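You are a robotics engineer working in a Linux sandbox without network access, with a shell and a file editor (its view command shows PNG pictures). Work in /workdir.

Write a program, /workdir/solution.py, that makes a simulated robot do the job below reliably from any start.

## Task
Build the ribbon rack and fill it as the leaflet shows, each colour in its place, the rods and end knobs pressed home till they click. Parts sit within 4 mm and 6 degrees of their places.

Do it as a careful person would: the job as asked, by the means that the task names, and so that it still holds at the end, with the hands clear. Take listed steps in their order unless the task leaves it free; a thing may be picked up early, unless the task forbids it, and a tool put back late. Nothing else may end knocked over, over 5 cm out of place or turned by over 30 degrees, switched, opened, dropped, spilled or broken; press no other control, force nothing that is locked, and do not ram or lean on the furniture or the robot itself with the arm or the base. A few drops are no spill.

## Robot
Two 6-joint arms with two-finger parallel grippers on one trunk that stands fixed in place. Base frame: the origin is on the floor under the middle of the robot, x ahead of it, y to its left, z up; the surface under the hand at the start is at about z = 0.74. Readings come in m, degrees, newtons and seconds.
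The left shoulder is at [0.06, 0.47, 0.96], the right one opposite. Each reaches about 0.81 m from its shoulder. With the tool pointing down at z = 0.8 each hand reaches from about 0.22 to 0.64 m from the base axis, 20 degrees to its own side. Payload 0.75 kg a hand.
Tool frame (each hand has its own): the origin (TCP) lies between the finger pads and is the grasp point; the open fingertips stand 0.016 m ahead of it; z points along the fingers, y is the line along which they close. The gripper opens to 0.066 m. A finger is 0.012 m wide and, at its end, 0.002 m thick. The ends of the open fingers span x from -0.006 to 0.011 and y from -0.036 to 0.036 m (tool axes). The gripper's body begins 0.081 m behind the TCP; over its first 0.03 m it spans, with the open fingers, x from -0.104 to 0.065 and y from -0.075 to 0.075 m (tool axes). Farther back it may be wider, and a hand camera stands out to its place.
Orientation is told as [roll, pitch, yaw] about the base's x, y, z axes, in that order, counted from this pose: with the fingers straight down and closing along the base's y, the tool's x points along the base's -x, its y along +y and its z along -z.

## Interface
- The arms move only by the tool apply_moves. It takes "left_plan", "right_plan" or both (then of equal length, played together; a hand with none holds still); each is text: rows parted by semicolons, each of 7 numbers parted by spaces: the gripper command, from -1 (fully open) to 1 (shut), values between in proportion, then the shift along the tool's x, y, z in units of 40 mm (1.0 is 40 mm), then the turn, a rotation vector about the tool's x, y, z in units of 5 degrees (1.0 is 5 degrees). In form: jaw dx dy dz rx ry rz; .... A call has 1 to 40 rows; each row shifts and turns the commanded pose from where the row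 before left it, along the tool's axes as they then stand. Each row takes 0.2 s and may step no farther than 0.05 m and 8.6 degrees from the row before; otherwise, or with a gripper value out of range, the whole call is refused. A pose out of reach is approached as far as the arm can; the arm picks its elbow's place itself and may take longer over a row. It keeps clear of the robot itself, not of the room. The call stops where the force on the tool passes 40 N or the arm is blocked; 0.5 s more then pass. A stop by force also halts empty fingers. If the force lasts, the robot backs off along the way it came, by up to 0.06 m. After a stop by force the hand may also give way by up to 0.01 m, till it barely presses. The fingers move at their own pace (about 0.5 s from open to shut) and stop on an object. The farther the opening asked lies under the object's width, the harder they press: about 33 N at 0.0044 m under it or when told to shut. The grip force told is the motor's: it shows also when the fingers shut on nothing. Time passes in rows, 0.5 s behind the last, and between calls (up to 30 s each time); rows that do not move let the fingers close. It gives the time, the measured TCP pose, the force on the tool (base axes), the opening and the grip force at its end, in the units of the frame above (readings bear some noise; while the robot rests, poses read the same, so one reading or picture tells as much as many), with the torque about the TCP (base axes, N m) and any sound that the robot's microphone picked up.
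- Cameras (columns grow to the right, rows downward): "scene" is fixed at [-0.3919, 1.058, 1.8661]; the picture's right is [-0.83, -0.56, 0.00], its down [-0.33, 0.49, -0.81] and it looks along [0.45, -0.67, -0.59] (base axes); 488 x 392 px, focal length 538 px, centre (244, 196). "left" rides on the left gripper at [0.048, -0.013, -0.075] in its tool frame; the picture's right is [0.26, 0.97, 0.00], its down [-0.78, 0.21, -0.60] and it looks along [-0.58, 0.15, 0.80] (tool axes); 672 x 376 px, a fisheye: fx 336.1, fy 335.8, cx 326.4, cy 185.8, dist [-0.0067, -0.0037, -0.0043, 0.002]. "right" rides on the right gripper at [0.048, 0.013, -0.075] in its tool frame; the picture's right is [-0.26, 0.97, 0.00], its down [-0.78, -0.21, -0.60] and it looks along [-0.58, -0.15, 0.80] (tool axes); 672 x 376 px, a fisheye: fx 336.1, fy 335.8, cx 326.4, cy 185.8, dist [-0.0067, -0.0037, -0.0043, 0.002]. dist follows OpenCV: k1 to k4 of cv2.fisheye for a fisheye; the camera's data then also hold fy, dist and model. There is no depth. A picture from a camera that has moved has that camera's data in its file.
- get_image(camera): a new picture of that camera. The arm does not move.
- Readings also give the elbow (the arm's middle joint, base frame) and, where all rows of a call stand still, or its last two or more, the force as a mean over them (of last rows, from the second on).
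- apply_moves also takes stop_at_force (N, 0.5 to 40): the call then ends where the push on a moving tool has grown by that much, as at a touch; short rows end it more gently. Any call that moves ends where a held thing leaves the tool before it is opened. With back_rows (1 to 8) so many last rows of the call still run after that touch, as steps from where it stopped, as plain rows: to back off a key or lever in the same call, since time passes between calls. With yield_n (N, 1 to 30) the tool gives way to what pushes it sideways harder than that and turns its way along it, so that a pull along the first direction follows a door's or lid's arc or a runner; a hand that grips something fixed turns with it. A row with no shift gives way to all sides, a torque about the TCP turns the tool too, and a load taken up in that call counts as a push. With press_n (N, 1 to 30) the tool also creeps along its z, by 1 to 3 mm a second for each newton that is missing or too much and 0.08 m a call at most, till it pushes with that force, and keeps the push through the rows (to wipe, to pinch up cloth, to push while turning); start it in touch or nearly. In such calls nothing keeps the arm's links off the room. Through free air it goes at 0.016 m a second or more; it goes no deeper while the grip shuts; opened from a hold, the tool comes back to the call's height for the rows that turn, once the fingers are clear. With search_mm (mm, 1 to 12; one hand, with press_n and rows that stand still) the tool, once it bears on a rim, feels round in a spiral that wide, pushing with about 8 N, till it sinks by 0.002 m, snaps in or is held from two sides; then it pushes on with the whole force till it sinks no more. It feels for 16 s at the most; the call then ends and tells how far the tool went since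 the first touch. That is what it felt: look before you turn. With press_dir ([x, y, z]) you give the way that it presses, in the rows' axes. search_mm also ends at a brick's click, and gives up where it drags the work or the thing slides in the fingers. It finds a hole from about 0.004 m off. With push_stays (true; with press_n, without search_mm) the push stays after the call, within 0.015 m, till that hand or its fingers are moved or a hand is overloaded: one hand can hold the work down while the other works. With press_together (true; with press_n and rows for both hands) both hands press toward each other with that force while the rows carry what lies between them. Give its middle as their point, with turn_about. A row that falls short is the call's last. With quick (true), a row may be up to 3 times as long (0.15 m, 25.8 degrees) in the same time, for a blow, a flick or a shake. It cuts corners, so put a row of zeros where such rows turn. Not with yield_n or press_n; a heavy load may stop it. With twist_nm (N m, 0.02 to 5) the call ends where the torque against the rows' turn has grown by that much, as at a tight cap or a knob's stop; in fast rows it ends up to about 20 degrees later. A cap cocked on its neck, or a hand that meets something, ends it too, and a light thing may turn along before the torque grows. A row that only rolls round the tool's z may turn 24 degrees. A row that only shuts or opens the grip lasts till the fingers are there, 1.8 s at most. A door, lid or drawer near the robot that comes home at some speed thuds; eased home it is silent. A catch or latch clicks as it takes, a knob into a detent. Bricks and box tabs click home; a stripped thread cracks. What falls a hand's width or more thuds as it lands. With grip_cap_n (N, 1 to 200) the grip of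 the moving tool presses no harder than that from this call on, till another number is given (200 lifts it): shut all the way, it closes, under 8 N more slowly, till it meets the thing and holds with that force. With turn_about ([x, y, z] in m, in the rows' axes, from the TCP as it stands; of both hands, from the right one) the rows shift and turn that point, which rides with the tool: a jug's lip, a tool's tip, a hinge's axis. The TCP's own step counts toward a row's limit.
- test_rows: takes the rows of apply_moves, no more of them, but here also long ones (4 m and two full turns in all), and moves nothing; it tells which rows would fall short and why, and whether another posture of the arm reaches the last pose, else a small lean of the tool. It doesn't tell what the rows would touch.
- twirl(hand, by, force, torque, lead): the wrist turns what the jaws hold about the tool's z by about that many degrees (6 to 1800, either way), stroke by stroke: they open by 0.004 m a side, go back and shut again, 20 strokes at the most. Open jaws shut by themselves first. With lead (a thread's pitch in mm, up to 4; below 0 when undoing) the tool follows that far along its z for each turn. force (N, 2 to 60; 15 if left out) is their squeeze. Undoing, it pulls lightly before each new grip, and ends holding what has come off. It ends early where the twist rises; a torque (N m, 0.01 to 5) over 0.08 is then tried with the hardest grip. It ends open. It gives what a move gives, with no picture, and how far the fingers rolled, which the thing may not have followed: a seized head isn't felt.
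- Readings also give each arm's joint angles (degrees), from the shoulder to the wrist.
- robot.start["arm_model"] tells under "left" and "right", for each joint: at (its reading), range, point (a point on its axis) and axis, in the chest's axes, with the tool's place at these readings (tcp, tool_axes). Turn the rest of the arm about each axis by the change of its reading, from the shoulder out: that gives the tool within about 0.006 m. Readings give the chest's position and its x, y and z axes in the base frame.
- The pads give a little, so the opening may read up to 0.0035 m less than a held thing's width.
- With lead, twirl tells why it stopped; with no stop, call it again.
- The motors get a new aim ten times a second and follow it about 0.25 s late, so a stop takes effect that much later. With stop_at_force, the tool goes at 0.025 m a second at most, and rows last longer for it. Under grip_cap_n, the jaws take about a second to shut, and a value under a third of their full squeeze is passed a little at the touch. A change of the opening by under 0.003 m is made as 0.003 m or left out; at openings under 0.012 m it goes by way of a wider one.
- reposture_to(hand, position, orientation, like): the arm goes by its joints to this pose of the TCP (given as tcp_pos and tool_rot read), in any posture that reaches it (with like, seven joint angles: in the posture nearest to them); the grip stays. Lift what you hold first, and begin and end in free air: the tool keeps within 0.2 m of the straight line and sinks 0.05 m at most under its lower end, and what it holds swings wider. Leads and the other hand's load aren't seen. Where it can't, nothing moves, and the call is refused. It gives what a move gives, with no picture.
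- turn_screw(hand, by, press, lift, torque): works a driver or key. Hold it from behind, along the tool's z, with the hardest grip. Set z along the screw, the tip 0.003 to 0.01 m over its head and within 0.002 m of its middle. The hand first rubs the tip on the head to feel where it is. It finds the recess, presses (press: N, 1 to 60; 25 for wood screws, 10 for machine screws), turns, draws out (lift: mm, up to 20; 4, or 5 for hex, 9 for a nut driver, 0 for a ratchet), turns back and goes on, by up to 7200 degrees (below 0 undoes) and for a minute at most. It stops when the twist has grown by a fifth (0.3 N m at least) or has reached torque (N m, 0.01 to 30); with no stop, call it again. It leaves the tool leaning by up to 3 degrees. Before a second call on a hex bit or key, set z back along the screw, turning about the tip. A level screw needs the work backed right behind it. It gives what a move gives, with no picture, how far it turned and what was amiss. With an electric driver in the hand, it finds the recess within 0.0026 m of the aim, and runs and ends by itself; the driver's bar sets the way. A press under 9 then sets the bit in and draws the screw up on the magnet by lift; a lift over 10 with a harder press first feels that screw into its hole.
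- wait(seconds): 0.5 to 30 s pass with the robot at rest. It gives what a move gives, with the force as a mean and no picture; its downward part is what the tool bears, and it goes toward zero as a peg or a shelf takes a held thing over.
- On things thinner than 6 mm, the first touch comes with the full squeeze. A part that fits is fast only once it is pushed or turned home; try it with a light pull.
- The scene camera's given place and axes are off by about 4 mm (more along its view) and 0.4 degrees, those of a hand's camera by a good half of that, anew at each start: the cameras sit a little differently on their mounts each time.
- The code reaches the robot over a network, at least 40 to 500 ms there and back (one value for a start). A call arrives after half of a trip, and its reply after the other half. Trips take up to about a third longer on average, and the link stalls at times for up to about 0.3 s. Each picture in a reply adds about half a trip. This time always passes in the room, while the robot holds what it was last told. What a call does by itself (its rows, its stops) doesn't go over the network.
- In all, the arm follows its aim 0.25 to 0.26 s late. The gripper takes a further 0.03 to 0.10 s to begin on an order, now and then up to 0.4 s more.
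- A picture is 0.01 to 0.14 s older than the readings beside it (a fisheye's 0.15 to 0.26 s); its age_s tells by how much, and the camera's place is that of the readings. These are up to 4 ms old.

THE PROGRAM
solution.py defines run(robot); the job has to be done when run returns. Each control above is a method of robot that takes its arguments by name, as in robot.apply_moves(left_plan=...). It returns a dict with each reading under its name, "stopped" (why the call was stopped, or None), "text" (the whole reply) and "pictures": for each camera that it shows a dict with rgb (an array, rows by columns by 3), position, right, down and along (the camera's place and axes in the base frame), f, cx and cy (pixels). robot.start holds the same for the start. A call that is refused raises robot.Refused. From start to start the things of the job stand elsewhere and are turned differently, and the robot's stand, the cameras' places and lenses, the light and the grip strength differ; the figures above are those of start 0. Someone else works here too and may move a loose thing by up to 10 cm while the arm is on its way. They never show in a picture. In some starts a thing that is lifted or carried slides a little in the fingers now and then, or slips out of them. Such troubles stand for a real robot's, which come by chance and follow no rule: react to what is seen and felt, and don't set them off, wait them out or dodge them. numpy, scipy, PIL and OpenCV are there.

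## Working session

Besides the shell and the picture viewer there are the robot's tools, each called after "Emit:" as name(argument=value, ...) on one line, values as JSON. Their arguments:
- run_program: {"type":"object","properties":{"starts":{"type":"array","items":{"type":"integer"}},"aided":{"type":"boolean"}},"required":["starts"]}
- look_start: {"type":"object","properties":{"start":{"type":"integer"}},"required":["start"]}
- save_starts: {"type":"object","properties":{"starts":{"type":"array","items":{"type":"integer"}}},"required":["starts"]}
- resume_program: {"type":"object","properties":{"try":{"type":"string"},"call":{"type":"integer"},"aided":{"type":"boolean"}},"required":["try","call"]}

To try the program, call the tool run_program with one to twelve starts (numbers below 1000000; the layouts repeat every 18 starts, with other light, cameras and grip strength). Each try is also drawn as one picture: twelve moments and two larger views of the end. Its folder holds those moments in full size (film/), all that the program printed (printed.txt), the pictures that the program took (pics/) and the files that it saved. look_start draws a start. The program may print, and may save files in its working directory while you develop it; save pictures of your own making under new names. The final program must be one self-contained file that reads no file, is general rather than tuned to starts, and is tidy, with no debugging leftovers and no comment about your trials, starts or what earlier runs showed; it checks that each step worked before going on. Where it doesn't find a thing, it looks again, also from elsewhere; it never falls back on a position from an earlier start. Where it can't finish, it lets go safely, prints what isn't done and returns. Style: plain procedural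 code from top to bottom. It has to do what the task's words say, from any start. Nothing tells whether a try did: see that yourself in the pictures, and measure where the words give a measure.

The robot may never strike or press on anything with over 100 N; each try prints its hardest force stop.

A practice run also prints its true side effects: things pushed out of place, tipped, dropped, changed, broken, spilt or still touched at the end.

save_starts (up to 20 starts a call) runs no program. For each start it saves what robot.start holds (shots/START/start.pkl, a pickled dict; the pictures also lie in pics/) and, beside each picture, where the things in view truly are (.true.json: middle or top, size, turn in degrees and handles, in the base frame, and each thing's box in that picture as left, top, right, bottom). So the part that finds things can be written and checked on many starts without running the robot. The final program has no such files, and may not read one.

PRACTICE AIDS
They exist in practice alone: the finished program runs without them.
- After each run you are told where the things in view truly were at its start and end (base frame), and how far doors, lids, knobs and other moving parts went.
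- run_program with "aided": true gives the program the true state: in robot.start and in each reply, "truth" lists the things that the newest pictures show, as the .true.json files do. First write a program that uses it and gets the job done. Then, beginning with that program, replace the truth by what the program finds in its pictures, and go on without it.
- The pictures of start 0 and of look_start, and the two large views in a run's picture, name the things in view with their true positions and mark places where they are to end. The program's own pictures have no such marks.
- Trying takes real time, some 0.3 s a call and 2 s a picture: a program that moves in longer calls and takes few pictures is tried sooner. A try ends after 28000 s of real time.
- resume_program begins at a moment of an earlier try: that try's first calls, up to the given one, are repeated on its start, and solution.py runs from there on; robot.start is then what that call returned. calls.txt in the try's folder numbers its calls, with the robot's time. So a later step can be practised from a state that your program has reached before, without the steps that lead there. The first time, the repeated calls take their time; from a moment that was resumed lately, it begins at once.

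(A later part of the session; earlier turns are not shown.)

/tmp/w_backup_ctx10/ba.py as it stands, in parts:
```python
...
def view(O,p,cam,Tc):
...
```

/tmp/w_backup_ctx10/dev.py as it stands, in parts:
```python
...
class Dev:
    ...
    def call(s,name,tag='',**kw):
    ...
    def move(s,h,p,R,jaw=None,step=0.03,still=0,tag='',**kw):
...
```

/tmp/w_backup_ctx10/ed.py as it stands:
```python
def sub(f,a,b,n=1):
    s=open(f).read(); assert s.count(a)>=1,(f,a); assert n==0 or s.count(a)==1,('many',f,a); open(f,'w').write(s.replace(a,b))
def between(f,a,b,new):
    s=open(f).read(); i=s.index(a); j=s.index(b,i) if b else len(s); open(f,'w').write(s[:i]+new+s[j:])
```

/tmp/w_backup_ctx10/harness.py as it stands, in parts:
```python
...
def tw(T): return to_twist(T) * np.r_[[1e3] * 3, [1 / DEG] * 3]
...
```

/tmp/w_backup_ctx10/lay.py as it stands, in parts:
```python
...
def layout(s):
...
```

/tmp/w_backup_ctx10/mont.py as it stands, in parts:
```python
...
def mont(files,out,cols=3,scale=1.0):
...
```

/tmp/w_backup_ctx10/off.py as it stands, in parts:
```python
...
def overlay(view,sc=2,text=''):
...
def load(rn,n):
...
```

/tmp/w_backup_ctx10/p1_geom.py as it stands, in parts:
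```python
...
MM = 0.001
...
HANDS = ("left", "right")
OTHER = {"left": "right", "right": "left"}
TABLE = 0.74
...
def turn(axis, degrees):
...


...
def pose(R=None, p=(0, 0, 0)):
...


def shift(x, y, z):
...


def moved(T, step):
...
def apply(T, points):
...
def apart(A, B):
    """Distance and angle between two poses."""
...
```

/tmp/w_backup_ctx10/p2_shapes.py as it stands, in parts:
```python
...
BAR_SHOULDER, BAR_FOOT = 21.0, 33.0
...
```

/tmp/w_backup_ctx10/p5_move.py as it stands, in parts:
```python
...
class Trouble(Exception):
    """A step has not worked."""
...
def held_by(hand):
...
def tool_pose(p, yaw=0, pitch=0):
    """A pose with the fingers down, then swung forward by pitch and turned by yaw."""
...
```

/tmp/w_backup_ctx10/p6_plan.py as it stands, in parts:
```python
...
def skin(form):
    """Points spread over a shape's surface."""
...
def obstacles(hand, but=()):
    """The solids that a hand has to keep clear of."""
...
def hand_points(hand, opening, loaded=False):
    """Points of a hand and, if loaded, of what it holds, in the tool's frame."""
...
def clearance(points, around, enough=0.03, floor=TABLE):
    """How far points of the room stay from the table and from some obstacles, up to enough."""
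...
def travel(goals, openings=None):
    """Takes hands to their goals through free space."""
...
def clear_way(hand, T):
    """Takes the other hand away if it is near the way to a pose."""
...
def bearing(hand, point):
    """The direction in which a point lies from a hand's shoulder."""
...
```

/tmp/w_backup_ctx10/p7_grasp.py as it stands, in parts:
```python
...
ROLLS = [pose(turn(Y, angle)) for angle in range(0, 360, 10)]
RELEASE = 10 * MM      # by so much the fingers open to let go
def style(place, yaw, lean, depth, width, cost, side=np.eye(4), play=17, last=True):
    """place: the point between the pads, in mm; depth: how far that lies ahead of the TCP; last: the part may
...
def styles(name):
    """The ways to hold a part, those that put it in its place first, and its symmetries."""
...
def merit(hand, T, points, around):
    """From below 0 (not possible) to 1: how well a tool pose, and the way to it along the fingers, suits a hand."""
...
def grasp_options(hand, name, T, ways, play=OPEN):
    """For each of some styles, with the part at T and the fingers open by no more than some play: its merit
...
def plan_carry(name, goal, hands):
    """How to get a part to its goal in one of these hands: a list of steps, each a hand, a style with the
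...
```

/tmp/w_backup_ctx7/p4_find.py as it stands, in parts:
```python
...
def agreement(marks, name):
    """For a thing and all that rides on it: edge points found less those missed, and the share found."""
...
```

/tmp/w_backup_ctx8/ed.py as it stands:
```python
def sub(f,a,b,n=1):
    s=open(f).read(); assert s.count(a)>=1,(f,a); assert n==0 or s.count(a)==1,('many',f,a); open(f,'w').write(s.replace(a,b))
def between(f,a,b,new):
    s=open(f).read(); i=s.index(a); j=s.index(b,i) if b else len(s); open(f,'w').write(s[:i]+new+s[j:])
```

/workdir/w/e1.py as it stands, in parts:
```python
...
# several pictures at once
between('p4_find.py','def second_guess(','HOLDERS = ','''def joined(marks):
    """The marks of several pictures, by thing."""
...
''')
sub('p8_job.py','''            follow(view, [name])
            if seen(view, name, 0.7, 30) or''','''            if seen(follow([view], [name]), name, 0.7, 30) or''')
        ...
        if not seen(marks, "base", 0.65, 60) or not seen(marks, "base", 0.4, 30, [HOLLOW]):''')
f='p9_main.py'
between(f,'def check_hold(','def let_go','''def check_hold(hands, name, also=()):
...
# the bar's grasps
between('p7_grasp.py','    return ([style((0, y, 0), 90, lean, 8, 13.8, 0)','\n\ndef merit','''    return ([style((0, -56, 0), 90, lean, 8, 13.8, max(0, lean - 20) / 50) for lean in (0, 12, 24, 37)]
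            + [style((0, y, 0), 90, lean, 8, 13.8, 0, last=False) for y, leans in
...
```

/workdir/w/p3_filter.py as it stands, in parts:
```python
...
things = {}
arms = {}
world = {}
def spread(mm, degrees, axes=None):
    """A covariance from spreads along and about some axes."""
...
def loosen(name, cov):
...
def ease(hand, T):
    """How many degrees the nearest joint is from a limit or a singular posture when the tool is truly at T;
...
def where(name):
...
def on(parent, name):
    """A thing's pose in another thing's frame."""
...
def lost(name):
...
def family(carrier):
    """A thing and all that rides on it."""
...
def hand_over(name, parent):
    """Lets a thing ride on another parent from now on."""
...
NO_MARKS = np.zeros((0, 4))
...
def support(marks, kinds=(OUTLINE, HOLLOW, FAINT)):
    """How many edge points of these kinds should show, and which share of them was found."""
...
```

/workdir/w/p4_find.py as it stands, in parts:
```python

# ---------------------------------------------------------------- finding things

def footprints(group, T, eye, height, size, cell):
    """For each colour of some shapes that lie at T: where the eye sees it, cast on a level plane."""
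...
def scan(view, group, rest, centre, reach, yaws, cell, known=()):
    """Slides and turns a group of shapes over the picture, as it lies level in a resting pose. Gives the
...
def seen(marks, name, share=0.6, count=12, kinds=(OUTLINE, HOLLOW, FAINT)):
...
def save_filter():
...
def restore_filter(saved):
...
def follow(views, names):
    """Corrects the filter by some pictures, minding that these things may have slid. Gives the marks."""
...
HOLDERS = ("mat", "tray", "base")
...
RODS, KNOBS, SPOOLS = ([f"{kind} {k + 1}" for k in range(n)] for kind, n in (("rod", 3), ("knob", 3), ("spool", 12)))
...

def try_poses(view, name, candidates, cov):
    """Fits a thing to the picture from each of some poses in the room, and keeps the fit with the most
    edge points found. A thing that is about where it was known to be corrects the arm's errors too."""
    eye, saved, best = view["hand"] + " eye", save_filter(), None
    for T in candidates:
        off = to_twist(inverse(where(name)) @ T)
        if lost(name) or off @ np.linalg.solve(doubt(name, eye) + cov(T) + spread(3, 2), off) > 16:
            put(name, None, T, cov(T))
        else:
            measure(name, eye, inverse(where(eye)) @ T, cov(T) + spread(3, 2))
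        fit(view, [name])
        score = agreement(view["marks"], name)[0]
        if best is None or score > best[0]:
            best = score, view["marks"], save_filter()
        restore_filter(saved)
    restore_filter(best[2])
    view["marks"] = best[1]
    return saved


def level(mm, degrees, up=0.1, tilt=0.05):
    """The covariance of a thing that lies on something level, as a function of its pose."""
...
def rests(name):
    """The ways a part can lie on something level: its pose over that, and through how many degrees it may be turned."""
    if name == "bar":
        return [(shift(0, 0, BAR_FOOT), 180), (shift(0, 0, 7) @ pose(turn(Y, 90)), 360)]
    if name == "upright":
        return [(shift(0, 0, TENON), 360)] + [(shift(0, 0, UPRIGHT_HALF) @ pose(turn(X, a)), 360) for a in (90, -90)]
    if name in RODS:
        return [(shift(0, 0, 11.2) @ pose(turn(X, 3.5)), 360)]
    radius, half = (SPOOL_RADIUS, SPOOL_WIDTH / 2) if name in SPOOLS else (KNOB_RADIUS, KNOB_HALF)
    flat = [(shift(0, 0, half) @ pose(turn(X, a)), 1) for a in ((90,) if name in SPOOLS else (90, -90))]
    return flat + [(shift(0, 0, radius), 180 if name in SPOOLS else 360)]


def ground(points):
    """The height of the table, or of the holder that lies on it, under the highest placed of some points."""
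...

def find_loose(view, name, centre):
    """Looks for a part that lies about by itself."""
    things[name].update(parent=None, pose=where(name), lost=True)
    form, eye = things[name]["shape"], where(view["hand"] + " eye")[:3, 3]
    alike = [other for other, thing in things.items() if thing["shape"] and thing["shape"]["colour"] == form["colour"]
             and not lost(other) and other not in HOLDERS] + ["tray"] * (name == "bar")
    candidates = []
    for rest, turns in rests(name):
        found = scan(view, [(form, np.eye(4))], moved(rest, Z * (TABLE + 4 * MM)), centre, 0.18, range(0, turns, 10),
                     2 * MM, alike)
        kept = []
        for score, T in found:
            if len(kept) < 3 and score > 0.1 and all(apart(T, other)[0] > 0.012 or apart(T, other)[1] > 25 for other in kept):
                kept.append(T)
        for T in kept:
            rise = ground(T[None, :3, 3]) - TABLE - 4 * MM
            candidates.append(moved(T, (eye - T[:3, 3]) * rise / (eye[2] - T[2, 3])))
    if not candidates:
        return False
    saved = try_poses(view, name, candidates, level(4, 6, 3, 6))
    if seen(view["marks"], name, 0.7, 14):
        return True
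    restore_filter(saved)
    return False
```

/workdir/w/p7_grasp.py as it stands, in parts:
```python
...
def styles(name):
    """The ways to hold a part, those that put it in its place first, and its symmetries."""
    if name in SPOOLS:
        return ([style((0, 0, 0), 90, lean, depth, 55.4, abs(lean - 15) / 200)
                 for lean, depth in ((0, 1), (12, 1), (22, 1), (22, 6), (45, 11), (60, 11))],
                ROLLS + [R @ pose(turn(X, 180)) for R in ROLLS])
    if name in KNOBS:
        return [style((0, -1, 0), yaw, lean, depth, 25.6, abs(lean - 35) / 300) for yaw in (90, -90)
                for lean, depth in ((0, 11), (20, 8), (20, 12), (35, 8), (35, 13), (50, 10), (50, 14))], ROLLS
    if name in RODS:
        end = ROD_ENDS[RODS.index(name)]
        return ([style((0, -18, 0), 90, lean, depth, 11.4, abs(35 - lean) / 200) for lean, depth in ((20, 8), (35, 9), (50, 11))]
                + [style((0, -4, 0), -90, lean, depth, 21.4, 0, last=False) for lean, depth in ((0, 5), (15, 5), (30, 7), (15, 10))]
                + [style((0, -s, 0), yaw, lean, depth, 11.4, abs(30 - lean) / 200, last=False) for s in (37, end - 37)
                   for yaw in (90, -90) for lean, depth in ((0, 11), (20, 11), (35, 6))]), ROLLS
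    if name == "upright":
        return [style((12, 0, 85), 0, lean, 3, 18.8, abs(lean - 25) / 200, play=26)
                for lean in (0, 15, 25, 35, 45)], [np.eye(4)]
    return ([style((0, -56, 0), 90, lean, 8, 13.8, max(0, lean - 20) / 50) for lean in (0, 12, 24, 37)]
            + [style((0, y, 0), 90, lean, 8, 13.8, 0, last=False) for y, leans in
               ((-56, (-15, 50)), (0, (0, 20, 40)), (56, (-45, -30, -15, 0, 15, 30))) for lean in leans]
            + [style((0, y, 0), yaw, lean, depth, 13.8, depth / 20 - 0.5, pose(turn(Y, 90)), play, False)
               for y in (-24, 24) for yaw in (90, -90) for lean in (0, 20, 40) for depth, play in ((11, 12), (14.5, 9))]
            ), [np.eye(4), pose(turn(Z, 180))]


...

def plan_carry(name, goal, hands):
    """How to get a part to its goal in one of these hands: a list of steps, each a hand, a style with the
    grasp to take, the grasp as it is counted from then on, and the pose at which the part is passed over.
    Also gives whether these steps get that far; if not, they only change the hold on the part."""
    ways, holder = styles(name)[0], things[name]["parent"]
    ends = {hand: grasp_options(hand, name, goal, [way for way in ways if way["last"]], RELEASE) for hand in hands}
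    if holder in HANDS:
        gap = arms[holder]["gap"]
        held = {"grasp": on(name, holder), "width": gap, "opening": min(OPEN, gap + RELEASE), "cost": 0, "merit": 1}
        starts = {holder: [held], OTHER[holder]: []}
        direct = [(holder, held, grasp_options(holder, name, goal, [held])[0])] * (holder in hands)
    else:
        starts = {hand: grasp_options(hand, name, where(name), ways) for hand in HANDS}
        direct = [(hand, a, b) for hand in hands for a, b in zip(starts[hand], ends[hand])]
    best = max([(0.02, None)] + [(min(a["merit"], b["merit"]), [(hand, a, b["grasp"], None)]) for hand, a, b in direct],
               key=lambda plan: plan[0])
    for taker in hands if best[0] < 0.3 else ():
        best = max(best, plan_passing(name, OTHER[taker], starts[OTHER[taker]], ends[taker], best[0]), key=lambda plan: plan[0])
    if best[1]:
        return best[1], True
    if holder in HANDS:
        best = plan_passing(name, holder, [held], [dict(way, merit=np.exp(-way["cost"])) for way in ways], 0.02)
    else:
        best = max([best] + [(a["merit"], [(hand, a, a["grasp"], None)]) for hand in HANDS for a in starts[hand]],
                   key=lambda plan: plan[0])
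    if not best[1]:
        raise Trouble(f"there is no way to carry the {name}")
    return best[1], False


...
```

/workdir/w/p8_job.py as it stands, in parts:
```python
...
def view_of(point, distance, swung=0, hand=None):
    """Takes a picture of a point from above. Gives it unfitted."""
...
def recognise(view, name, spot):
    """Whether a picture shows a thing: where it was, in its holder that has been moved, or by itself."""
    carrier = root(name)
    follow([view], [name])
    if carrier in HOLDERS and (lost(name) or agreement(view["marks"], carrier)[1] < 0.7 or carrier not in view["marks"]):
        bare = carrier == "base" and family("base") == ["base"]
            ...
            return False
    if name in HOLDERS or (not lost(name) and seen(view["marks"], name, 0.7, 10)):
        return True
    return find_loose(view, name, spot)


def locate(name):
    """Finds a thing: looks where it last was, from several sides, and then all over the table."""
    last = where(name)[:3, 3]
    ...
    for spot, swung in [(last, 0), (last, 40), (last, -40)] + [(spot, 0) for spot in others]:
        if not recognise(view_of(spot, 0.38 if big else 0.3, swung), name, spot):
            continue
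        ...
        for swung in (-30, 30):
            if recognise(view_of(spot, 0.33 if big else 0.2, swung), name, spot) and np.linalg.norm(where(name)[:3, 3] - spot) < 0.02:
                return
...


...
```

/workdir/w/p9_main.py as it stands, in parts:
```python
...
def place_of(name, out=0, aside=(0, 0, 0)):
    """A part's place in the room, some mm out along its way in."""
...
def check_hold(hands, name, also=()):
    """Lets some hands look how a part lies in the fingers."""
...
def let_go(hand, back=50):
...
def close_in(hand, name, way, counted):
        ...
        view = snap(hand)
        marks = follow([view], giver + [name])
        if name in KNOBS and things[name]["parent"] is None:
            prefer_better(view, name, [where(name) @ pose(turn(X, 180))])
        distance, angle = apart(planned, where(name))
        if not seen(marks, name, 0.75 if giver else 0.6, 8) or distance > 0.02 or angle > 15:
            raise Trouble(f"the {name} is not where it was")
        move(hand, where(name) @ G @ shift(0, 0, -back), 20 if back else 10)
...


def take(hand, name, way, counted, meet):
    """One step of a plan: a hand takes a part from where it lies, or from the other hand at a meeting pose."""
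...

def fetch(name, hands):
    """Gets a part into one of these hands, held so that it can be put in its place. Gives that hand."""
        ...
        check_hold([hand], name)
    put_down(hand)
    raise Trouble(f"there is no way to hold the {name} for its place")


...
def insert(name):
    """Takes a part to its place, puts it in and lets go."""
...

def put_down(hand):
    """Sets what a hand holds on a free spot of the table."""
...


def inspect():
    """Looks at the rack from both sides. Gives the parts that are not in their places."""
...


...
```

```bash
cd /workdir/w; python3 - <<'EOF'
from ed import *
sub('p4_find.py','''def try_poses(view, name, candidates, cov):
    """Fits a thing to the picture from each of some poses in the room, and keeps the fit with the most
    edge points found. A thing that is about where it was known to be corrects the arm's errors too."""
''','''def sunk(name):
    """Whether a part would lie inside something other than the mat or the tray."""
    if name in HOLDERS:
        return False
    around = obstacles(name, ["mat", "tray", "stand"] + family("left") + family("right"))
    return clearance(apply(where(name), skin(things[name]["shape"])), around, 0, 0) < -4 * MM


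def try_poses(view, name, candidates, cov):
    """Fits a thing to the picture from each of some poses in the room, and keeps the fit with the most edge
    points found, of two much alike the earlier. A thing that is about where it was known to be corrects the
    arm's errors too. Gives the filter as it was."""
''')
sub('p4_find.py','''        score = agreement(view["marks"], name)[0]
        if best is None or score > best[0]:
            best = score, view["marks"], save_filter()
        restore_filter(saved)''','''        score = agreement(view["marks"], name)[0] - 1000 * sunk(name)
        if best is None or score > best[0] + 2:
            best = score, view["marks"], save_filter()
        restore_filter(saved)''')
between('p4_find.py','def find_loose(',None,'''def refit(view, name, candidates, followed):
    """Fits a part that lies about by itself from some poses. If it has been followed in this picture, that
    fit stays unless another is clearly better. Gives whether the part is seen."""
    present, marks, axis = save_filter(), view["marks"], where(name)[:3, 1]
    least = agreement(marks, name)[0] * 1.1 + 3 if followed else 0
    things[name].update(parent=None, pose=where(name), lost=True)
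    if candidates:
        without = try_poses(view, name, sorted(candidates, key=lambda T: -T[:3, 1] @ axis), level(4, 6, 3, 6))
        if seen(view["marks"], name, 0.7, 14) and agreement(view["marks"], name)[0] > least and not sunk(name):
            return True
        restore_filter(without)
    if followed:
        restore_filter(present)
        view["marks"] = marks
    return followed


def loose_poses(view, name, centre):
    """The poses at which a picture may show a part that lies about by itself."""
    form, eye = things[name]["shape"], where(view["hand"] + " eye")[:3, 3]
    alike = [other for other, thing in things.items() if thing["shape"] and thing["shape"]["colour"] == form["colour"]
             and not lost(other) and other not in (name, *HOLDERS)] + ["tray"] * (name == "bar")
    candidates = []
    for rest, turns in rests(name):
        found = scan(view, [(form, np.eye(4))], moved(rest, Z * (TABLE + 4 * MM)), centre, 0.18, range(0, turns, 10),
                     2 * MM, alike)
        kept = []
        for score, T in found:
            if len(kept) < 3 and score > 0.1 and all(apart(T, other)[0] > 0.012 or apart(T, other)[1] > 25 for other in kept):
                kept.append(T)
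        for T in kept:
            rise = ground(T[None, :3, 3]) - TABLE - 4 * MM
            candidates.append(moved(T, (eye - T[:3, 3]) * rise / (eye[2] - T[2, 3])))
    return candidates
''')
sub('p8_job.py','''    if name in HOLDERS or (not lost(name) and seen(view["marks"], name, 0.7, 10)):
        return True
    return find_loose(view, name, spot)
''','''    followed = not lost(name) and seen(view["marks"], name, 0.7, 10)
    if name in HOLDERS or (followed and carrier in HOLDERS):
        return True
    return refit(view, name, loose_poses(view, name, spot), followed)
''')
sub('p8_job.py','''def locate(name):
    """Finds a thing: looks where it last was, from several sides, and then all over the table."""''','''def locate(name, aside=0):
    """Finds a thing: looks where it last was, from several sides, and then all over the table. All views are
    swung aside by some degrees."""''')
sub('p8_job.py','0.38 if big else 0.3, swung), name','0.38 if big else 0.3, swung + aside), name')
sub('p8_job.py','0.33 if big else 0.2, swung), name, spot) and np','0.33 if big else 0.2, swung + aside), name, spot)\n                    and np')
sub('p8_job.py','            if recognise(view_of(spot, 0.33','            if (recognise(view_of(spot, 0.33')
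sub('p8_job.py','- spot) < 0.02:','- spot) < 0.02):')
sub('p9_main.py','''                    locate(name)
''','''                    locate(name, (-20, 0, 20)[attempt % 3])
''')
sub('p9_main.py','''        marks = follow([view], giver + [name])
        if name in KNOBS and things[name]["parent"] is None:
            prefer_better(view, name, [where(name) @ pose(turn(X, 180))])
        distance, angle = apart(planned, where(name))
        if not seen(marks, name, 0.75 if giver else 0.6, 8) or distance > 0.02 or angle > 15:
''','''        found = seen(follow([view], giver + [name]), name, 0.75 if giver else 0.6, 8)
        if name in KNOBS and things[name]["parent"] is None:      # its hole may be at the other end
            found = refit(view, name, [where(name) @ pose(turn(X, 180))], found)
        distance, angle = apart(planned, where(name))
        if not found or distance > 0.02 or angle > 15:
''')
# D
sub('p7_grasp.py','''        return [style((0, -1, 0), yaw, lean, depth, 25.6, abs(lean - 35) / 300) for yaw in (90, -90)
                for lean, depth in ((0, 11), (20, 8), (20, 12), (35, 8), (35, 13), (50, 10), (50, 14))], ROLLS
''','''        both = [(-1, 0, 11), (-1, 20, 8), (-1, 20, 12), (-1, 35, 8), (-1, 35, 13), (-1, 50, 10), (-1, 50, 14)]
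        return [style((0, y, 0), yaw, lean, depth, 25.6, abs(lean - 35) / 300, last=yaw > 0)
                for yaw, more in ((90, [(-3, 50, 12), (-2, 62, 13), (-2, 72, 12)]),
                                  (-90, [(4, 0, 13), (3, 10, 12), (3, 20, 12), (2, 62, 13), (2, 72, 12)]))
                for y, lean, depth in both + more], ROLLS
''')
sub('p7_grasp.py','''def plan_carry(name, goal, hands):
    """How to get a part to its goal in one of these hands: a list of steps, each a hand, a style with the
    grasp to take, the grasp as it is counted from then on, and the pose at which the part is passed over.
    Also gives whether these steps get that far; if not, they only change the hold on the part."""
    ways, holder = styles(name)[0], things[name]["parent"]
''','''def plan_carry(name, goal, hands, start=None):
    """How to get a part, from where it is or from a start, to its goal in one of these hands: a list of steps,
    each a hand, a style with the grasp to take, the grasp as it is counted from then on, and the pose at which
    the part is passed over. Also gives whether these steps get that far; if not, they only change the hold."""
    ways, holder = styles(name)[0], things[name]["parent"] if start is None else None
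''')
sub('p7_grasp.py','''grasp_options(hand, name, where(name), ways) for hand in HANDS}''','''grasp_options(hand, name, where(name) if start is None else start, ways) for hand in HANDS}''')
sub('p7_grasp.py','''    if not best[1]:
        raise Trouble(f"there is no way to carry the {name}")
    return best[1], False
''','''    return best[1] or [], False


def resting_poses(hand):
    """Free poses on the table at which a hand can leave what it holds, the best first."""
    name, around = held_by(hand), obstacles(hand, family(OTHER[hand]))
    G, points, own = on(name, hand), hand_points(hand, arms[hand]["gap"] + RELEASE), skin(things[name]["shape"])
    spots = [world["middle"] + [x, y, 0] for x in np.arange(-0.13, 0.14, 0.04) for y in np.arange(-0.52, 0.53, 0.04)]
    spots = [spot for spot in spots if clearance(spot[None] + Z * 4 * MM, around, 0.05, 0) > 0.035]
    options = []
    for rest, _ in rests(name):
        rest = min((rest @ S for S in styles(name)[1]), key=lambda T: (T @ G)[2, 2])
        for yaw in range(0, 360, 45):
            poses = [pose(turn(Z, yaw), spot) @ rest for spot in spots]
            worths = [min(merit(hand, T @ G, points, around), clearance(apply(T, own), around, 0.03, 0) / 0.03) for T in poses]
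            options.append((max(worths), poses[int(np.argmax(worths))]))
    return [T for worth, T in sorted(options, key=lambda option: -option[0]) if worth > 0.15]
''')
between('p9_main.py','def fetch(','\n\n# ------','''def put_down(hand, poses):
    """Sets what a hand holds on the table, at the first of some poses or else as it is held."""
    name = held_by(hand)
    if poses:
        T = poses[0] @ on(name, hand)
    else:
        around, points = obstacles(hand), hand_points(hand, arms[hand]["gap"], True)
        spots = [world["middle"] + [x, y, 0] for x in np.arange(-0.13, 0.14, 0.04) for y in np.arange(-0.52, 0.53, 0.04)]
        poses = [tool_pose(spot, bearing(hand, spot), 15) for spot in spots]
        poses = [moved(T, Z * (TABLE - apply(T, points)[:, 2].min())) for T in poses]
        T = max(poses, key=lambda T: min(clearance(apply(T, points), around, 0.05, 0), ease(hand, T) / 600))
    clear_way(hand, T)
    travel({hand: moved(T, Z * 0.03)})
    move(hand, moved(T, -Z * MM), 5, free=False)
    hand_over(name, None)
    loosen(name, spread(2, 3))
    let_go(hand)


def fetch(name, hands):
    """Gets a part into one of these hands, held so that it can be put in its place. Gives that hand. A knob
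    that is held by the wrong end stays so when it is passed over, so it is laid down and taken anew."""
    for _ in range(5):
        steps, ready = plan_carry(name, place_of(name), hands)
        holder = things[name]["parent"]
        if not ready and name in KNOBS and holder in HANDS:
            rest = next((T for T in resting_poses(holder)[:10] if plan_carry(name, place_of(name), hands, T)[1]), None)
            if rest is not None:
                put_down(holder, [rest])
                locate(name)
                continue
        if not steps:
            break
        for hand, way, counted, meet in steps:
            take(hand, name, way, counted, meet)
        if ready:
            return hand
        check_hold([hand], name)
    if things[name]["parent"] in HANDS:
        put_down(things[name]["parent"], resting_poses(things[name]["parent"]))
    raise Trouble(f"there is no way to hold the {name} for its place")
''')
between('p9_main.py','def put_down(hand):','def inspect','')
sub('p9_main.py','                put_down(hand)\n','                put_down(hand, resting_poses(hand))\n')
EOF
grep -n "find_loose\|put_down" p[1-9]_*.py harness.py; cat > t38.py <<'EOF'
# offline recognise on logged pictures: t38.py RUN name call...
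from off import *
rn,name=sys.argv[1],sys.argv[2].replace('_',' '); ims=[]
for n in map(int,sys.argv[3:]):
    v=load(rn,n); t=time.time(); a=tw(where(name)).round(); was=lost(name)
    spot=where(name)[:3,3].copy()
    r=recognise(v,name,spot); T=where(name)
    print(n,r,'lost' if was else '','was',a[:3],'now',tw(T)[:3].round(),'y',T[:3,1].round(2),'z',T[:3,2].round(2),'%d/%.2f'%support(v['marks'].get(name,NO_MARKS)),'%.1fs'%(time.time()-t))
    ims.append(overlay(v,1,str(n)))
cv2.imwrite('a.png',mont(ims,2))
EOF
cat mont.py; python3 t38.py 028_start260 bar 19 21 594 596;  python3 t38.py 028_start252 knob_3 509 511; grep -E "knob" ../runs/028_start252*/log.txt | grep -E "TROUBLE|try|step" | cut -c1-120 | head -20
```

```text
p9_main.py:98:def put_down(hand, poses):
p9_main.py:126:                put_down(holder, [rest])
p9_main.py:137:        put_down(things[name]["parent"], resting_poses(things[name]["parent"]))
p9_main.py:411:                put_down(hand, resting_poses(hand))
import sys, cv2, numpy as np
def mont(files,out,cols=3,scale=1.0):
    ims=[cv2.imread(f) if isinstance(f,str) else f for f in files]
    ims=[cv2.resize(i,None,fx=scale,fy=scale,interpolation=cv2.INTER_CUBIC if scale>1 else cv2.INTER_AREA) for i in ims]
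    h=max(i.shape[0] for i in ims); w=max(i.shape[1] for i in ims)
    rows=(len(ims)+cols-1)//cols
    M=np.zeros((rows*h,cols*w,3),np.uint8)
    for k,i in enumerate(ims):
        M[(k//cols)*h:(k//cols)*h+i.shape[0],(k%cols)*w:(k%cols)*w+i.shape[1]]=i
    cv2.imwrite(out,M)
if __name__=='__main__':
    mont(sys.argv[4:],sys.argv[1],int(sys.argv[2]),float(sys.argv[3]))
19 True lost was [328. 295. 781.] now [299. 337. 756.] y [-0.63 -0.77 -0.02] z [-0.77  0.63 -0.13] 110/0.89 1.0s
21 True  was [299. 337. 757.] now [292. 336. 774.] y [-0.65 -0.76 -0.02] z [-0.15  0.11  0.98] 80/0.72 2.0s
594 True  was [292. 340. 772.] now [293. 339. 749.] y [-0.56 -0.83 -0.02] z [-0.82  0.56 -0.12] 94/0.82 1.5s
596 True  was [286. 341. 772.] now [294. 340. 751.] y [-0.58 -0.82  0.01] z [-0.81  0.57 -0.17] 105/0.90 1.0s
509 False  was [405. 120. 760.] now [405. 120. 760.] y [ 0.05  1.   -0.  ] z [0. 0. 1.] 5/0.00 0.3s
511 False  was [405. 120. 760.] now [405. 120. 760.] y [ 0.05  1.   -0.  ] z [0. 0. 1.] 0/0.00 0.5s
  #2 l see try mat 1 [460. 305. 740.   0.  -0.  -2.] mat:59/0.98 up:103/1.00 rod1:40/0.93 rod2:35/0.89 rod3:36/0.97 knob
  #19 l see try bar 6 [336. 161. 779.  -2.   1. 138.] mat:81/0.99 tray:6/1.00 base:89/1.00 bar:82/1.00 up:28/0.96 rod1:3
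  #30 l see try base 5 [428. -83. 768.   0.  -0. -10.] f-1:48/0.79 mat:6/0.83 base:93/0.98 up:11/0.82 rod2:9/0.77 rod3:3
  #32 l see try base 5 [396. -54. 768.   0.  -0.  -8.] f-1:45/0.69 base:90/0.96 rod3:15/0.67 knob1:9/0.53 knob2:36/0.75 
step left knob 1 merit 0.74 G [ -0.   4.  12. 107. 107. -34.] q [  19.   32.  114.   59.   40. -123.]
step right knob 1 merit 0.68 G [-11. -10.   2. -89.  39. -24.] q [  45.   23.   78.   35.   54. -119.]
step left knob 2 merit 0.7 G [  -0.   -3.   12. -116.  116.   21.] q [ 47.  45.  79. -15.  71. 141.]
step left knob 2 merit 1 G [  -0.   -3.   12. -116.  116.   21.] q [ 47.  42.  77. -14.  76. 140.]
step right knob 2 merit 0.8 G [-11.   8.   2.  89.  39.  24.] q [ 40.  21.  96.  81.  44. -34.]
step right knob 2 merit 1 G [ -0.   8.  10.  97.  97. -46.] q [ 40.  22.  93.  76.  45. -29.]
step left knob 2 merit 0.8 G [   9.  -10.    5.   70. -122. -100.] q [ 45.  23.  79.  37.  53. -98.]
TROUBLE knob 2 there is no way to hold the knob 2 for its place
step left knob 2 merit 0.66 G [  3.  -7.   8. -94. 110.  66.] q [  9.  49.  72. -11.  41. -24.]
TROUBLE knob 2 the knob 2 is not where it was
  #519 r see try base 1 [396. -53. 768.   0.   0.  -8.] mat:14/1.00 tray:66/1.00 base:104/0.99 up:60/0.98 rod2:7/0.85 ro
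  #521 l see try base 1 [396. -53. 768.   0.   0.  -8.] mat:80/1.00 tray:80/1.00 base:112/0.97 up:92/0.97 knob1:5/0.60 k
step left knob 2 merit 0.64 G [  5. -10.   9. -91. 116.  76.] q [ 12.  48.  76. -23.  37. -19.]
TROUBLE knob 2 the knob 2 is not where it was
  #535 r see try base 1 [396. -53. 768.   0.   0.  -8.] mat:14/1.00 tray:66/1.00 base:104/0.98 up:60/0.97 rod2:7/0.85 ro
  #537 l see try base 1 [396. -53. 768.   0.   0.  -8.] mat:79/1.00 tray:80/1.00 base:115/0.95 up:92/0.97 knob3:8/0.88 sTraceback (most recent call last):
  File "/workdir/w/t38.py", line 10, in <module>
    cv2.imwrite('a.png',mont(ims,2))
                        ~~~~^^^^^^^
  File "/workdir/w/mont.py", line 10, in mont
    cv2.imwrite(out,M)
    ~~~~~~~~~~~^^^^^^^
cv2.error: OpenCV(4.12.0) :-1: error: (-5:Bad argument) in function 'imwrite'
> Overload resolution failed:
>  - Expected 'filename' to be a str or path-like object
>  - Expected 'filename' to be a str or path-like object

Traceback (most recent call last):
  File "/workdir/w/t38.py", line 10, in <module>
    cv2.imwrite('a.png',mont(ims,2))
                        ~~~~^^^^^^^
  File "/workdir/w/mont.py", line 10, in mont
    cv2.imwrite(out,M)
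    ~~~~~~~~~~~^^^^^^^
cv2.error: OpenCV(4.12.0) :-1: error: (-5:Bad argument) in function 'imwrite'
> Overload resolution failed:
>  - Expected 'filename' to be a str or path-like object
>  - Expected 'filename' to be a str or path-like object
```

```bash
cd /workdir/w; sed -i "s/cv2.imwrite('a.png',mont(ims,2))/mont(ims,'a.png',2)/" t38.py; python3 t38.py 028_start252 knob_2 509 511; for k in 1 2 3; do grep -E "TROUBLE" ../runs/028_start267*/log.txt | head -1; break; done; python3 t38.py 028_start260 bar 19 21 594 596; grep -n -E "#(19|21|23) " ../runs/028_start260*/log.txt | cut -c1-220
```

```text
509 True  was [642. 403. 758.] now [649. 402. 748.] y [ 0.02 -0.01 -1.  ] z [ 0.    1.   -0.01] 38/1.00 1.0s
511 True  was [644. 405. 757.] now [649. 403. 749.] y [ 0.03 -0.01 -1.  ] z [ 0.    1.   -0.01] 42/1.00 1.1s
TROUBLE knob 2 the knob 2 is not where it was
19 True lost was [328. 295. 781.] now [299. 337. 756.] y [-0.63 -0.77 -0.02] z [-0.77  0.63 -0.13] 110/0.89 1.2s
21 True  was [299. 337. 757.] now [292. 336. 774.] y [-0.65 -0.76 -0.02] z [-0.15  0.11  0.98] 80/0.72 2.2s
594 True  was [292. 340. 772.] now [293. 339. 749.] y [-0.56 -0.83 -0.02] z [-0.82  0.56 -0.12] 94/0.82 1.5s
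596 True  was [286. 341. 772.] now [294. 340. 751.] y [-0.58 -0.82  0.01] z [-0.81  0.57 -0.17] 105/0.90 1.0s
26:  #19 l see mat:84/0.77 base:54/0.96 up:43/1.00 rod1:42/0.88 rod2:38/0.83 rod3:35/0.99 knob1:16/0.88 knob2:16/0.94 knob3:16/0.88
27:  #19 l see try bar 6 [ 299.  337.  757. -112.   39.   97.] mat:84/0.77 base:54/0.96 bar:112/0.89 up:43/1.00 rod1:42/0.88 rod2:38/0.83 rod3:35/0.99 knob1:16/0.88 knob2:16/0.94 knob3:16/0.88
29:  #21 l see mat:85/0.99 base:77/0.77 bar:115/0.65 up:23/1.00 rod1:29/0.72 rod2:32/0.84 rod3:45/0.86 knob1:23/0.78 knob2:30/0.77 knob3:26/0.77
30:  #21 l see try bar 6 [292. 336. 774. -14.   5. 138.] mat:85/0.99 base:77/0.75 bar:80/0.74 up:23/1.00 rod1:29/0.76 rod2:32/0.88 rod3:45/0.90 knob1:23/0.83 knob2:30/0.73 knob3:26/0.77
34:  #23 l t42 n11 at [447.  63. 839.] err [-3.8  0.5 -1.1  0.2  0.2 -0.3] F [-4.0, 7.7, 0.8] gap 33.0 g 0.0
```

View /workdir/w/a.png

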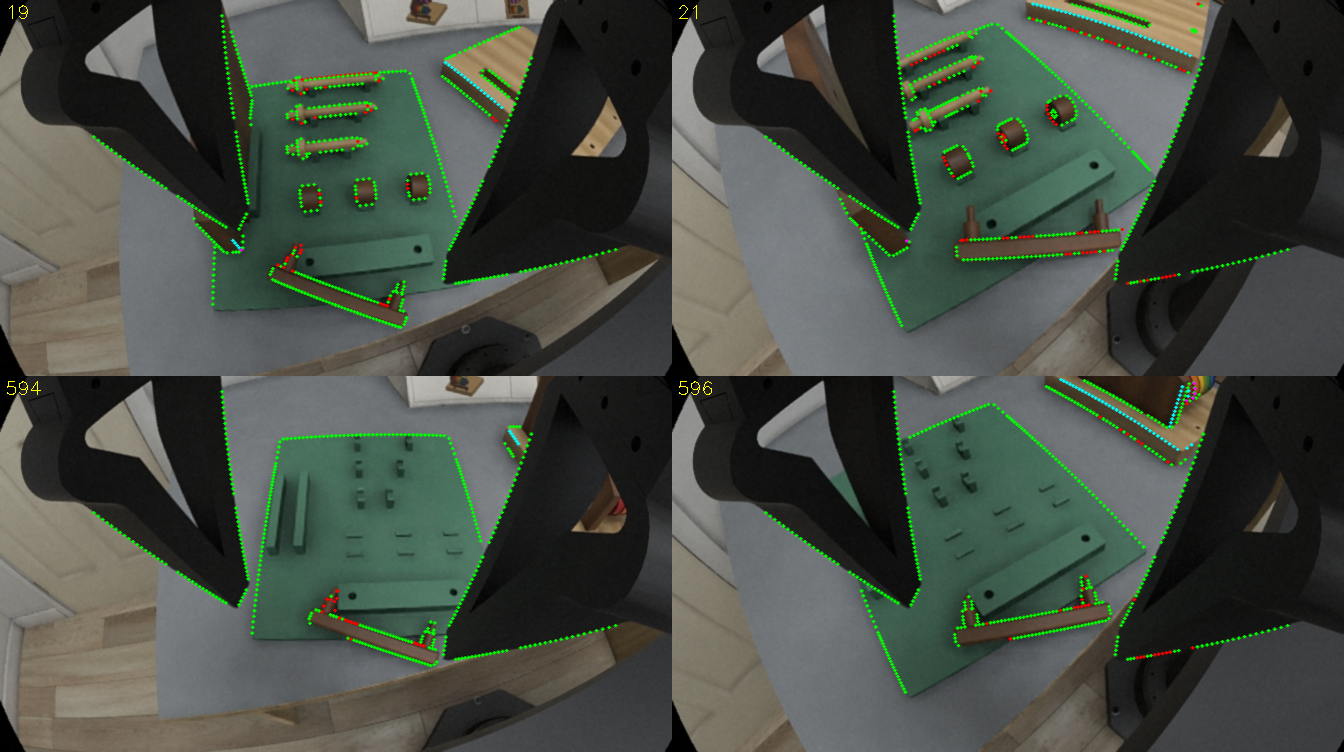

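```bash
cd /workdir/w; cat > t39.py <<'EOF'
from off import *
rn,name=sys.argv[1],sys.argv[2].replace('_',' ')
for n in map(int,sys.argv[3:]):
    v=load(rn,n); follow([v],[name]); C=loose_poses(v,name,where(name)[:3,3]); things[name].update(parent=None,pose=where(name),lost=True); S=save_filter(); print(n)
    extra=[T@pose(turn(Y,a)) for T in C if abs(T[2,2])<0.5 for a in (25,-20)][:2]
    for T in C+extra:
        restore_filter(S); try_poses(v,name,[T],level(4,6,3,6)); W=where(name)
        print('  ',tw(T)[:3].round(),T[:3,1].round(2),T[:3,2].round(2),'->',tw(W)[:3].round(),W[:3,1].round(2),W[:3,2].round(2),'%d/%.2f'%support(v['marks'].get(name,NO_MARKS)),sunk(name))
EOF
python3 t39.py 028_start260 bar 19 21 594 596; python3 - <<'EOF'
import sys; sys.path.insert(0,'/workdir/w')
from lay import layout
for k in (2,8): print([v for n,v in layout(k)[0].items() if 'bar' in n])
EOF
```

```text
19
   [299. 341. 779.] [-0.64 -0.77  0.  ] [0. 0. 1.] -> [297. 342. 779.] [-0.63 -0.78  0.01] [-0.01  0.02  1.  ] 88/0.76 False
   [291. 333. 773.] [-0.5  -0.87  0.  ] [0. 0. 1.] -> [290. 335. 773.] [-0.63 -0.78  0.02] [0.   0.02 1.  ] 88/0.88 False
   [331. 187. 773.] [-0.64  0.77  0.  ] [0. 0. 1.] -> [331. 187. 773.] [-0.64  0.77  0.  ] [0. 0. 1.] 0/0.00 False
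   [299. 337. 753.] [-0.64 -0.77  0.  ] [-0.77  0.64  0.  ] -> [299. 337. 756.] [-0.63 -0.77 -0.02] [-0.77  0.63 -0.13] 110/0.89 False
   [301. 337. 753.] [0.64 0.77 0.  ] [ 0.77 -0.64  0.  ] -> [300. 337. 755.] [0.63 0.77 0.02] [ 0.77 -0.63  0.09] 114/0.69 False
   [222. 309. 747.] [ 0.94 -0.34  0.  ] [-0.34 -0.94  0.  ] -> [222. 309. 747.] [ 0.94 -0.34  0.  ] [-0.34 -0.94  0.  ] 60/0.33 False
   [299. 337. 753.] [-0.64 -0.77  0.  ] [-0.69  0.58 -0.42] -> [298. 337. 756.] [-0.63 -0.77 -0.03] [-0.74  0.61 -0.29] 105/0.92 False
   [299. 337. 753.] [-0.64 -0.77  0.  ] [-0.72  0.6   0.34] -> [299. 337. 755.] [-0.63 -0.77 -0.02] [-0.77  0.63 -0.03] 110/0.85 False
21
   [294. 334. 773.] [-0.64 -0.77  0.  ] [0. 0. 1.] -> [292. 336. 774.] [-0.65 -0.76 -0.  ] [-0.14  0.12  0.98] 80/0.71 False
   [421. 368. 779.] [-0.87  0.5   0.  ] [0. 0. 1.] -> [421. 368. 779.] [-0.87  0.5   0.  ] [0. 0. 1.] 8/0.00 False
   [282. 338. 773.] [-0.87 -0.5   0.  ] [0. 0. 1.] -> [282. 338. 773.] [-0.87 -0.5   0.  ] [0. 0. 1.] 77/0.26 False
   [300. 336. 753.] [-0.64 -0.77  0.  ] [-0.77  0.64  0.  ] -> [300. 335. 751.] [-0.65 -0.76 -0.02] [-0.73  0.63 -0.25] 111/0.66 False
   [300. 336. 753.] [0.64 0.77 0.  ] [ 0.77 -0.64  0.  ] -> [300. 336. 753.] [0.64 0.77 0.  ] [ 0.77 -0.64  0.  ] 96/0.39 False
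   [229. 273. 747.] [-0.87 -0.5   0.  ] [-0.5   0.87  0.  ] -> [229. 273. 747.] [-0.87 -0.5   0.  ] [-0.5   0.87  0.  ] 35/0.64 False
   [300. 336. 753.] [-0.64 -0.77  0.  ] [-0.69  0.58 -0.42] -> [301. 336. 754.] [-0.66 -0.75  0.01] [-0.71  0.62 -0.33] 102/0.80 False
   [300. 336. 753.] [-0.64 -0.77  0.  ] [-0.72  0.6   0.34] -> [300. 336. 753.] [-0.64 -0.77  0.  ] [-0.72  0.6   0.34] 86/0.43 False
594
   [283. 337. 773.] [-0.64 -0.77  0.  ] [0. 0. 1.] -> [283. 338. 772.] [-0.57 -0.82  0.  ] [-0.19  0.13  0.97] 86/0.73 False
   [234. 367. 773.] [0. 1. 0.] [0. 0. 1.] -> [234. 367. 773.] [0. 1. 0.] [0. 0. 1.] 94/0.49 False
   [264. 300. 773.] [-0.34 -0.94  0.  ] [0. 0. 1.] -> [264. 300. 773.] [-0.34 -0.94  0.  ] [0. 0. 1.] 75/0.45 False
   [293. 339. 747.] [-0.5  -0.87  0.  ] [-0.87  0.5   0.  ] -> [293. 339. 748.] [-0.56 -0.83 -0.02] [-0.82  0.56 -0.11] 94/0.83 False
   [293. 339. 747.] [0.5  0.87 0.  ] [ 0.87 -0.5   0.  ] -> [293. 339. 747.] [0.5  0.87 0.  ] [ 0.87 -0.5   0.  ] 100/0.64 False
   [220. 313. 747.] [ 0.94 -0.34  0.  ] [-0.34 -0.94  0.  ] -> [220. 313. 747.] [ 0.94 -0.34  0.  ] [-0.34 -0.94  0.  ] 81/0.28 False
   [293. 339. 747.] [-0.5  -0.87  0.  ] [-0.78  0.45 -0.42] -> [294. 340. 747.] [-0.57 -0.82 -0.01] [-0.73  0.51 -0.44] 111/0.79 False
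   [293. 339. 747.] [-0.5  -0.87  0.  ] [-0.81  0.47  0.34] -> [293. 339. 747.] [-0.53 -0.84 -0.03] [-0.83  0.52  0.23] 75/0.71 False
596
   [282. 339. 773.] [-0.64 -0.77  0.  ] [0. 0. 1.] -> [283. 340. 772.] [-0.58 -0.81  0.02] [-0.23  0.19  0.96] 86/0.85 False
   [240. 379. 773.] [0. 1. 0.] [0. 0. 1.] -> [240. 379. 774.] [0.01 1.   0.05] [ 0.16 -0.05  0.99] 74/0.86 False
   [424. 364. 779.] [-0.87  0.5   0.  ] [0. 0. 1.] -> [424. 364. 779.] [-0.87  0.5   0.  ] [0. 0. 1.] 12/0.00 False
   [294. 341. 747.] [-0.64 -0.77  0.  ] [-0.77  0.64  0.  ] -> [294. 340. 751.] [-0.58 -0.82  0.01] [-0.81  0.57 -0.17] 105/0.90 False
   [292. 337. 747.] [0.64 0.77 0.  ] [ 0.77 -0.64  0.  ] -> [293. 338. 747.] [ 0.58  0.82 -0.02] [ 0.81 -0.57  0.14] 97/0.66 False
   [242. 365. 747.] [0. 1. 0.] [1. 0. 0.] -> [241. 365. 750.] [0.   1.   0.04] [ 0.97  0.01 -0.25] 83/0.67 False
   [294. 341. 747.] [-0.64 -0.77  0.  ] [-0.69  0.58 -0.42] -> [294. 340. 748.] [-0.57 -0.82 -0.02] [-0.72  0.51 -0.46] 112/0.87 False
   [294. 341. 747.] [-0.64 -0.77  0.  ] [-0.72  0.6   0.34] -> [294. 339. 747.] [-0.58 -0.82  0.05] [-0.81  0.58  0.05] 81/0.89 False
[{'name': 'guide bar', 'centre': [0.314, 0.312, 0.753], 'size': [0.128, 0.014, 0.04], 'yaw': 86.0, 'tilt': 108, 'foot_top_z': [0.74, 0.766], 'box': [463, -28, 576, 79]}]
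[{'name': 'guide bar', 'centre': [0.303, 0.325, 0.763], 'size': [0.128, 0.014, 0.04], 'yaw': 54.0, 'tilt': 109, 'foot_top_z': [0.74, 0.787], 'box': [500, -54, 591, 88]}]
```

```bash
cd /workdir/w; python3 - <<'EOF'
from ed import *
sub('p4_find.py','''        return [(shift(0, 0, BAR_FOOT), 180), (shift(0, 0, 7) @ pose(turn(Y, 90)), 360)]''','''        return [(shift(0, 0, BAR_FOOT), 180)] + [(shift(0, 0, 7.5) @ pose(turn(Y, a)), 360) for a in (90, 112)]''')
sub('p4_find.py','''    return candidates
''','''    return [T for T in candidates if T[0, 3] > world["middle"][0] - 0.195]      # short of the table's brown edge
''')
EOF
python3 t38.py 028_start260 bar 19 21 594 596; grep -E "TROUBLE|#49[0-9] |#50[0-4] " ../runs/028_start267*/log.txt | cut -c1-200 | head -24;  grep -E "TROUBLE|#(139|141|157|159) " ../runs/028_start261*/log.txt | cut -c1-200 | head
```

```text
19 True lost was [328. 295. 781.] now [298. 338. 757.] y [-0.63 -0.77 -0.03] z [-0.74  0.62 -0.28] 106/0.92 1.3s
21 True  was [299. 337. 757.] now [301. 336. 754.] y [-0.66 -0.75  0.01] z [-0.69  0.61 -0.39] 111/0.81 2.1s
594 True  was [292. 340. 772.] now [295. 340. 748.] y [-0.58 -0.82  0.01] z [-0.74  0.52 -0.43] 108/0.81 1.2s
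596 True  was [286. 341. 772.] now [294. 340. 751.] y [-0.57 -0.82  0.01] z [-0.81  0.56 -0.18] 105/0.90 0.8s
TROUBLE knob 2 the knob 2 is not where it was
  #490 r see mat:9/1.00 tray:105/1.00 base:105/0.93 up:51/0.98 rod2:6/0.83 rod3:10/0.52 knob1:25/0.96 s1:17/1.00 s2:15/1.00 s3:19/0.89 s4:19/0.95 s5:19/1.00 s6:2/0.50 s7:19/1.00 s8:33/0.82 s9:20/0.90 
  #491 l t925 n5 at [331. 217. 938.] err [-1.4 -1.3  0.7 -0.1 -0.   0.1] F [-3.5, 3.4, 0.0] gap 66.0 g 0.0
  #492 l see mat:99/0.98 base:38/1.00 bar:39/0.20 up:38/1.00 knob2:32/0.00 knob3:28/1.00
  #492 l see try knob 2 5 [412. 171. 759.   0.   0. 120.] mat:100/0.98 base:38/1.00 bar:39/0.18 up:38/1.00 knob2:25/0.56 knob3:28/1.00
  #493 l t929 n6 at [304. 147. 938.] err [ 0.9  0.9  0.5  0.  -0.1 -0.2] F [-2.7, 4.1, -1.0] gap 66.0 g 0.0
  #494 l see mat:103/0.98 base:40/0.93 bar:62/0.05 up:26/1.00 knob3:24/0.88 s2:2/0.50 s4:5/0.60 s5:6/1.00 s6:11/1.00 s11:5/1.00
  #494 l see try knob 2 5 [ 412.  171.  759.    0.   -5. -175.] mat:103/0.99 base:40/0.93 bar:60/0.07 up:26/1.00 knob2:24/1.00 knob3:24/0.88 s2:2/0.50 s4:5/0.60 s5:6/1.00 s6:11/1.00 s11:5/1.00
  #495 l t934 n10 at [392. 224. 855.] err [-0.5 -0.   0.1 -0.  -0.   0.1] F [0.3, -0.1, 1.9] gap 66.0 g 0.0
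  #496 l see mat:149/1.00 base:47/0.96 bar:13/0.63 up:21/0.95 knob2:36/0.78 knob3:36/0.92
  #497 l t945 n23 at [414. 131. 826.] err [-0.4 -0.5 -0.2  0.2  0.1 -0.1] F [-6.7, 8.0, 1.3] gap 43.0 g 0.0
  #498 l see mat:90/0.99 bar:54/0.22 knob2:56/0.75
  #499 l t948 n3 at [412. 153. 792.] err [-2.  -0.9 -0.2  0.1 -0.1 -0.1] F [-0.8, -0.2, -2.0] gap 43.0 g 0.0
  #500 l see f1:77/0.79 mat:75/1.00 bar:31/0.32 knob2:58/0.62
  #501 l t950 n3 at [410. 167. 771.] err [-2.1 -0.5 -0.9  0.1  0.2  0.1] F [5.8, -7.5, -3.5] gap 43.0 g 0.1
  #502 l t952 n0 at [411. 167. 771.] err  F [5.4, -6.2, 0.6] gap 25.0 g 33.1
  #503 l t954 n4 at [412. 167. 811.] err [ 0.3 -0.2 -0.9  0.4  0.1 -0. ] F [-0.4, 0.7, -2.6] gap 25.0 g 33.0
  #504 r t958 n10 at [ 391.  -73. 1020.] err [-0.3  0.7 -1.6 -0.  -0.1  0.1] F [-3.9, -2.9, 0.1] gap 42.7 g 0.2
TROUBLE knob 2 the knob 2 does not lie in the fingers as it did
TROUBLE knob 2 the knob 2 catches at its place
TROUBLE knob 2 the knob 2 catches at its place
TROUBLE knob 2 the knob 2 catches at its place
TROUBLE knob 2 the knob 2 catches at its place
TROUBLE rod 1 the rod 1 is not where it was
  #139 r see mat:43/1.00 base:54/1.00 bar:48/0.94 up:70/1.00 rod1:73/0.95 rod2:55/0.65 rod3:26/0.88 knob1:13/0.87 knob2:16/1.00 knob3:20/1.00
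  #141 r see mat:29/0.93 base:58/1.00 bar:40/0.99 up:73/0.96 rod1:63/0.95 rod2:74/0.69 rod3:26/0.85 knob1:16/1.00 knob2:22/0.95 knob3:22/0.95
TROUBLE rod 2 the rod 2 has slipped from the fingers
  #157 l see mat:71/1.00 tray:36/0.97 base:142/0.99 bar:15/1.00 up:93/0.97 rod1:11/0.70 s1:32/0.84 s2:13/1.00 s3:13/0.77 s4:13/1.00 s5:26/0.92 s6:14/0.93 s7:13/0.85 s8:12/1.00 s10:11/1.00 s11:13/0.85 
  #157 l see try rod 2 3 [531.  42. 751.   4.  -4. -92.] mat:71/1.00 tray:36/0.97 base:136/0.99 bar:16/1.00 up:93/0.97 rod1:11/0.79 rod2:34/0.86 s1:32/0.84 s2:13/1.00 s3:13/0.77 s4:13/1.00 s5:26/0.92 
  #159 l see mat:65/0.97 base:98/0.98 up:119/0.97 rod2:32/0.84 s8:5/1.00 s12:8/1.00
TROUBLE rod 2 there is no way to carry the rod 2
TROUBLE rod 2 there is no way to carry the rod 2
TROUBLE rod 2 there is no way to carry the rod 2
```

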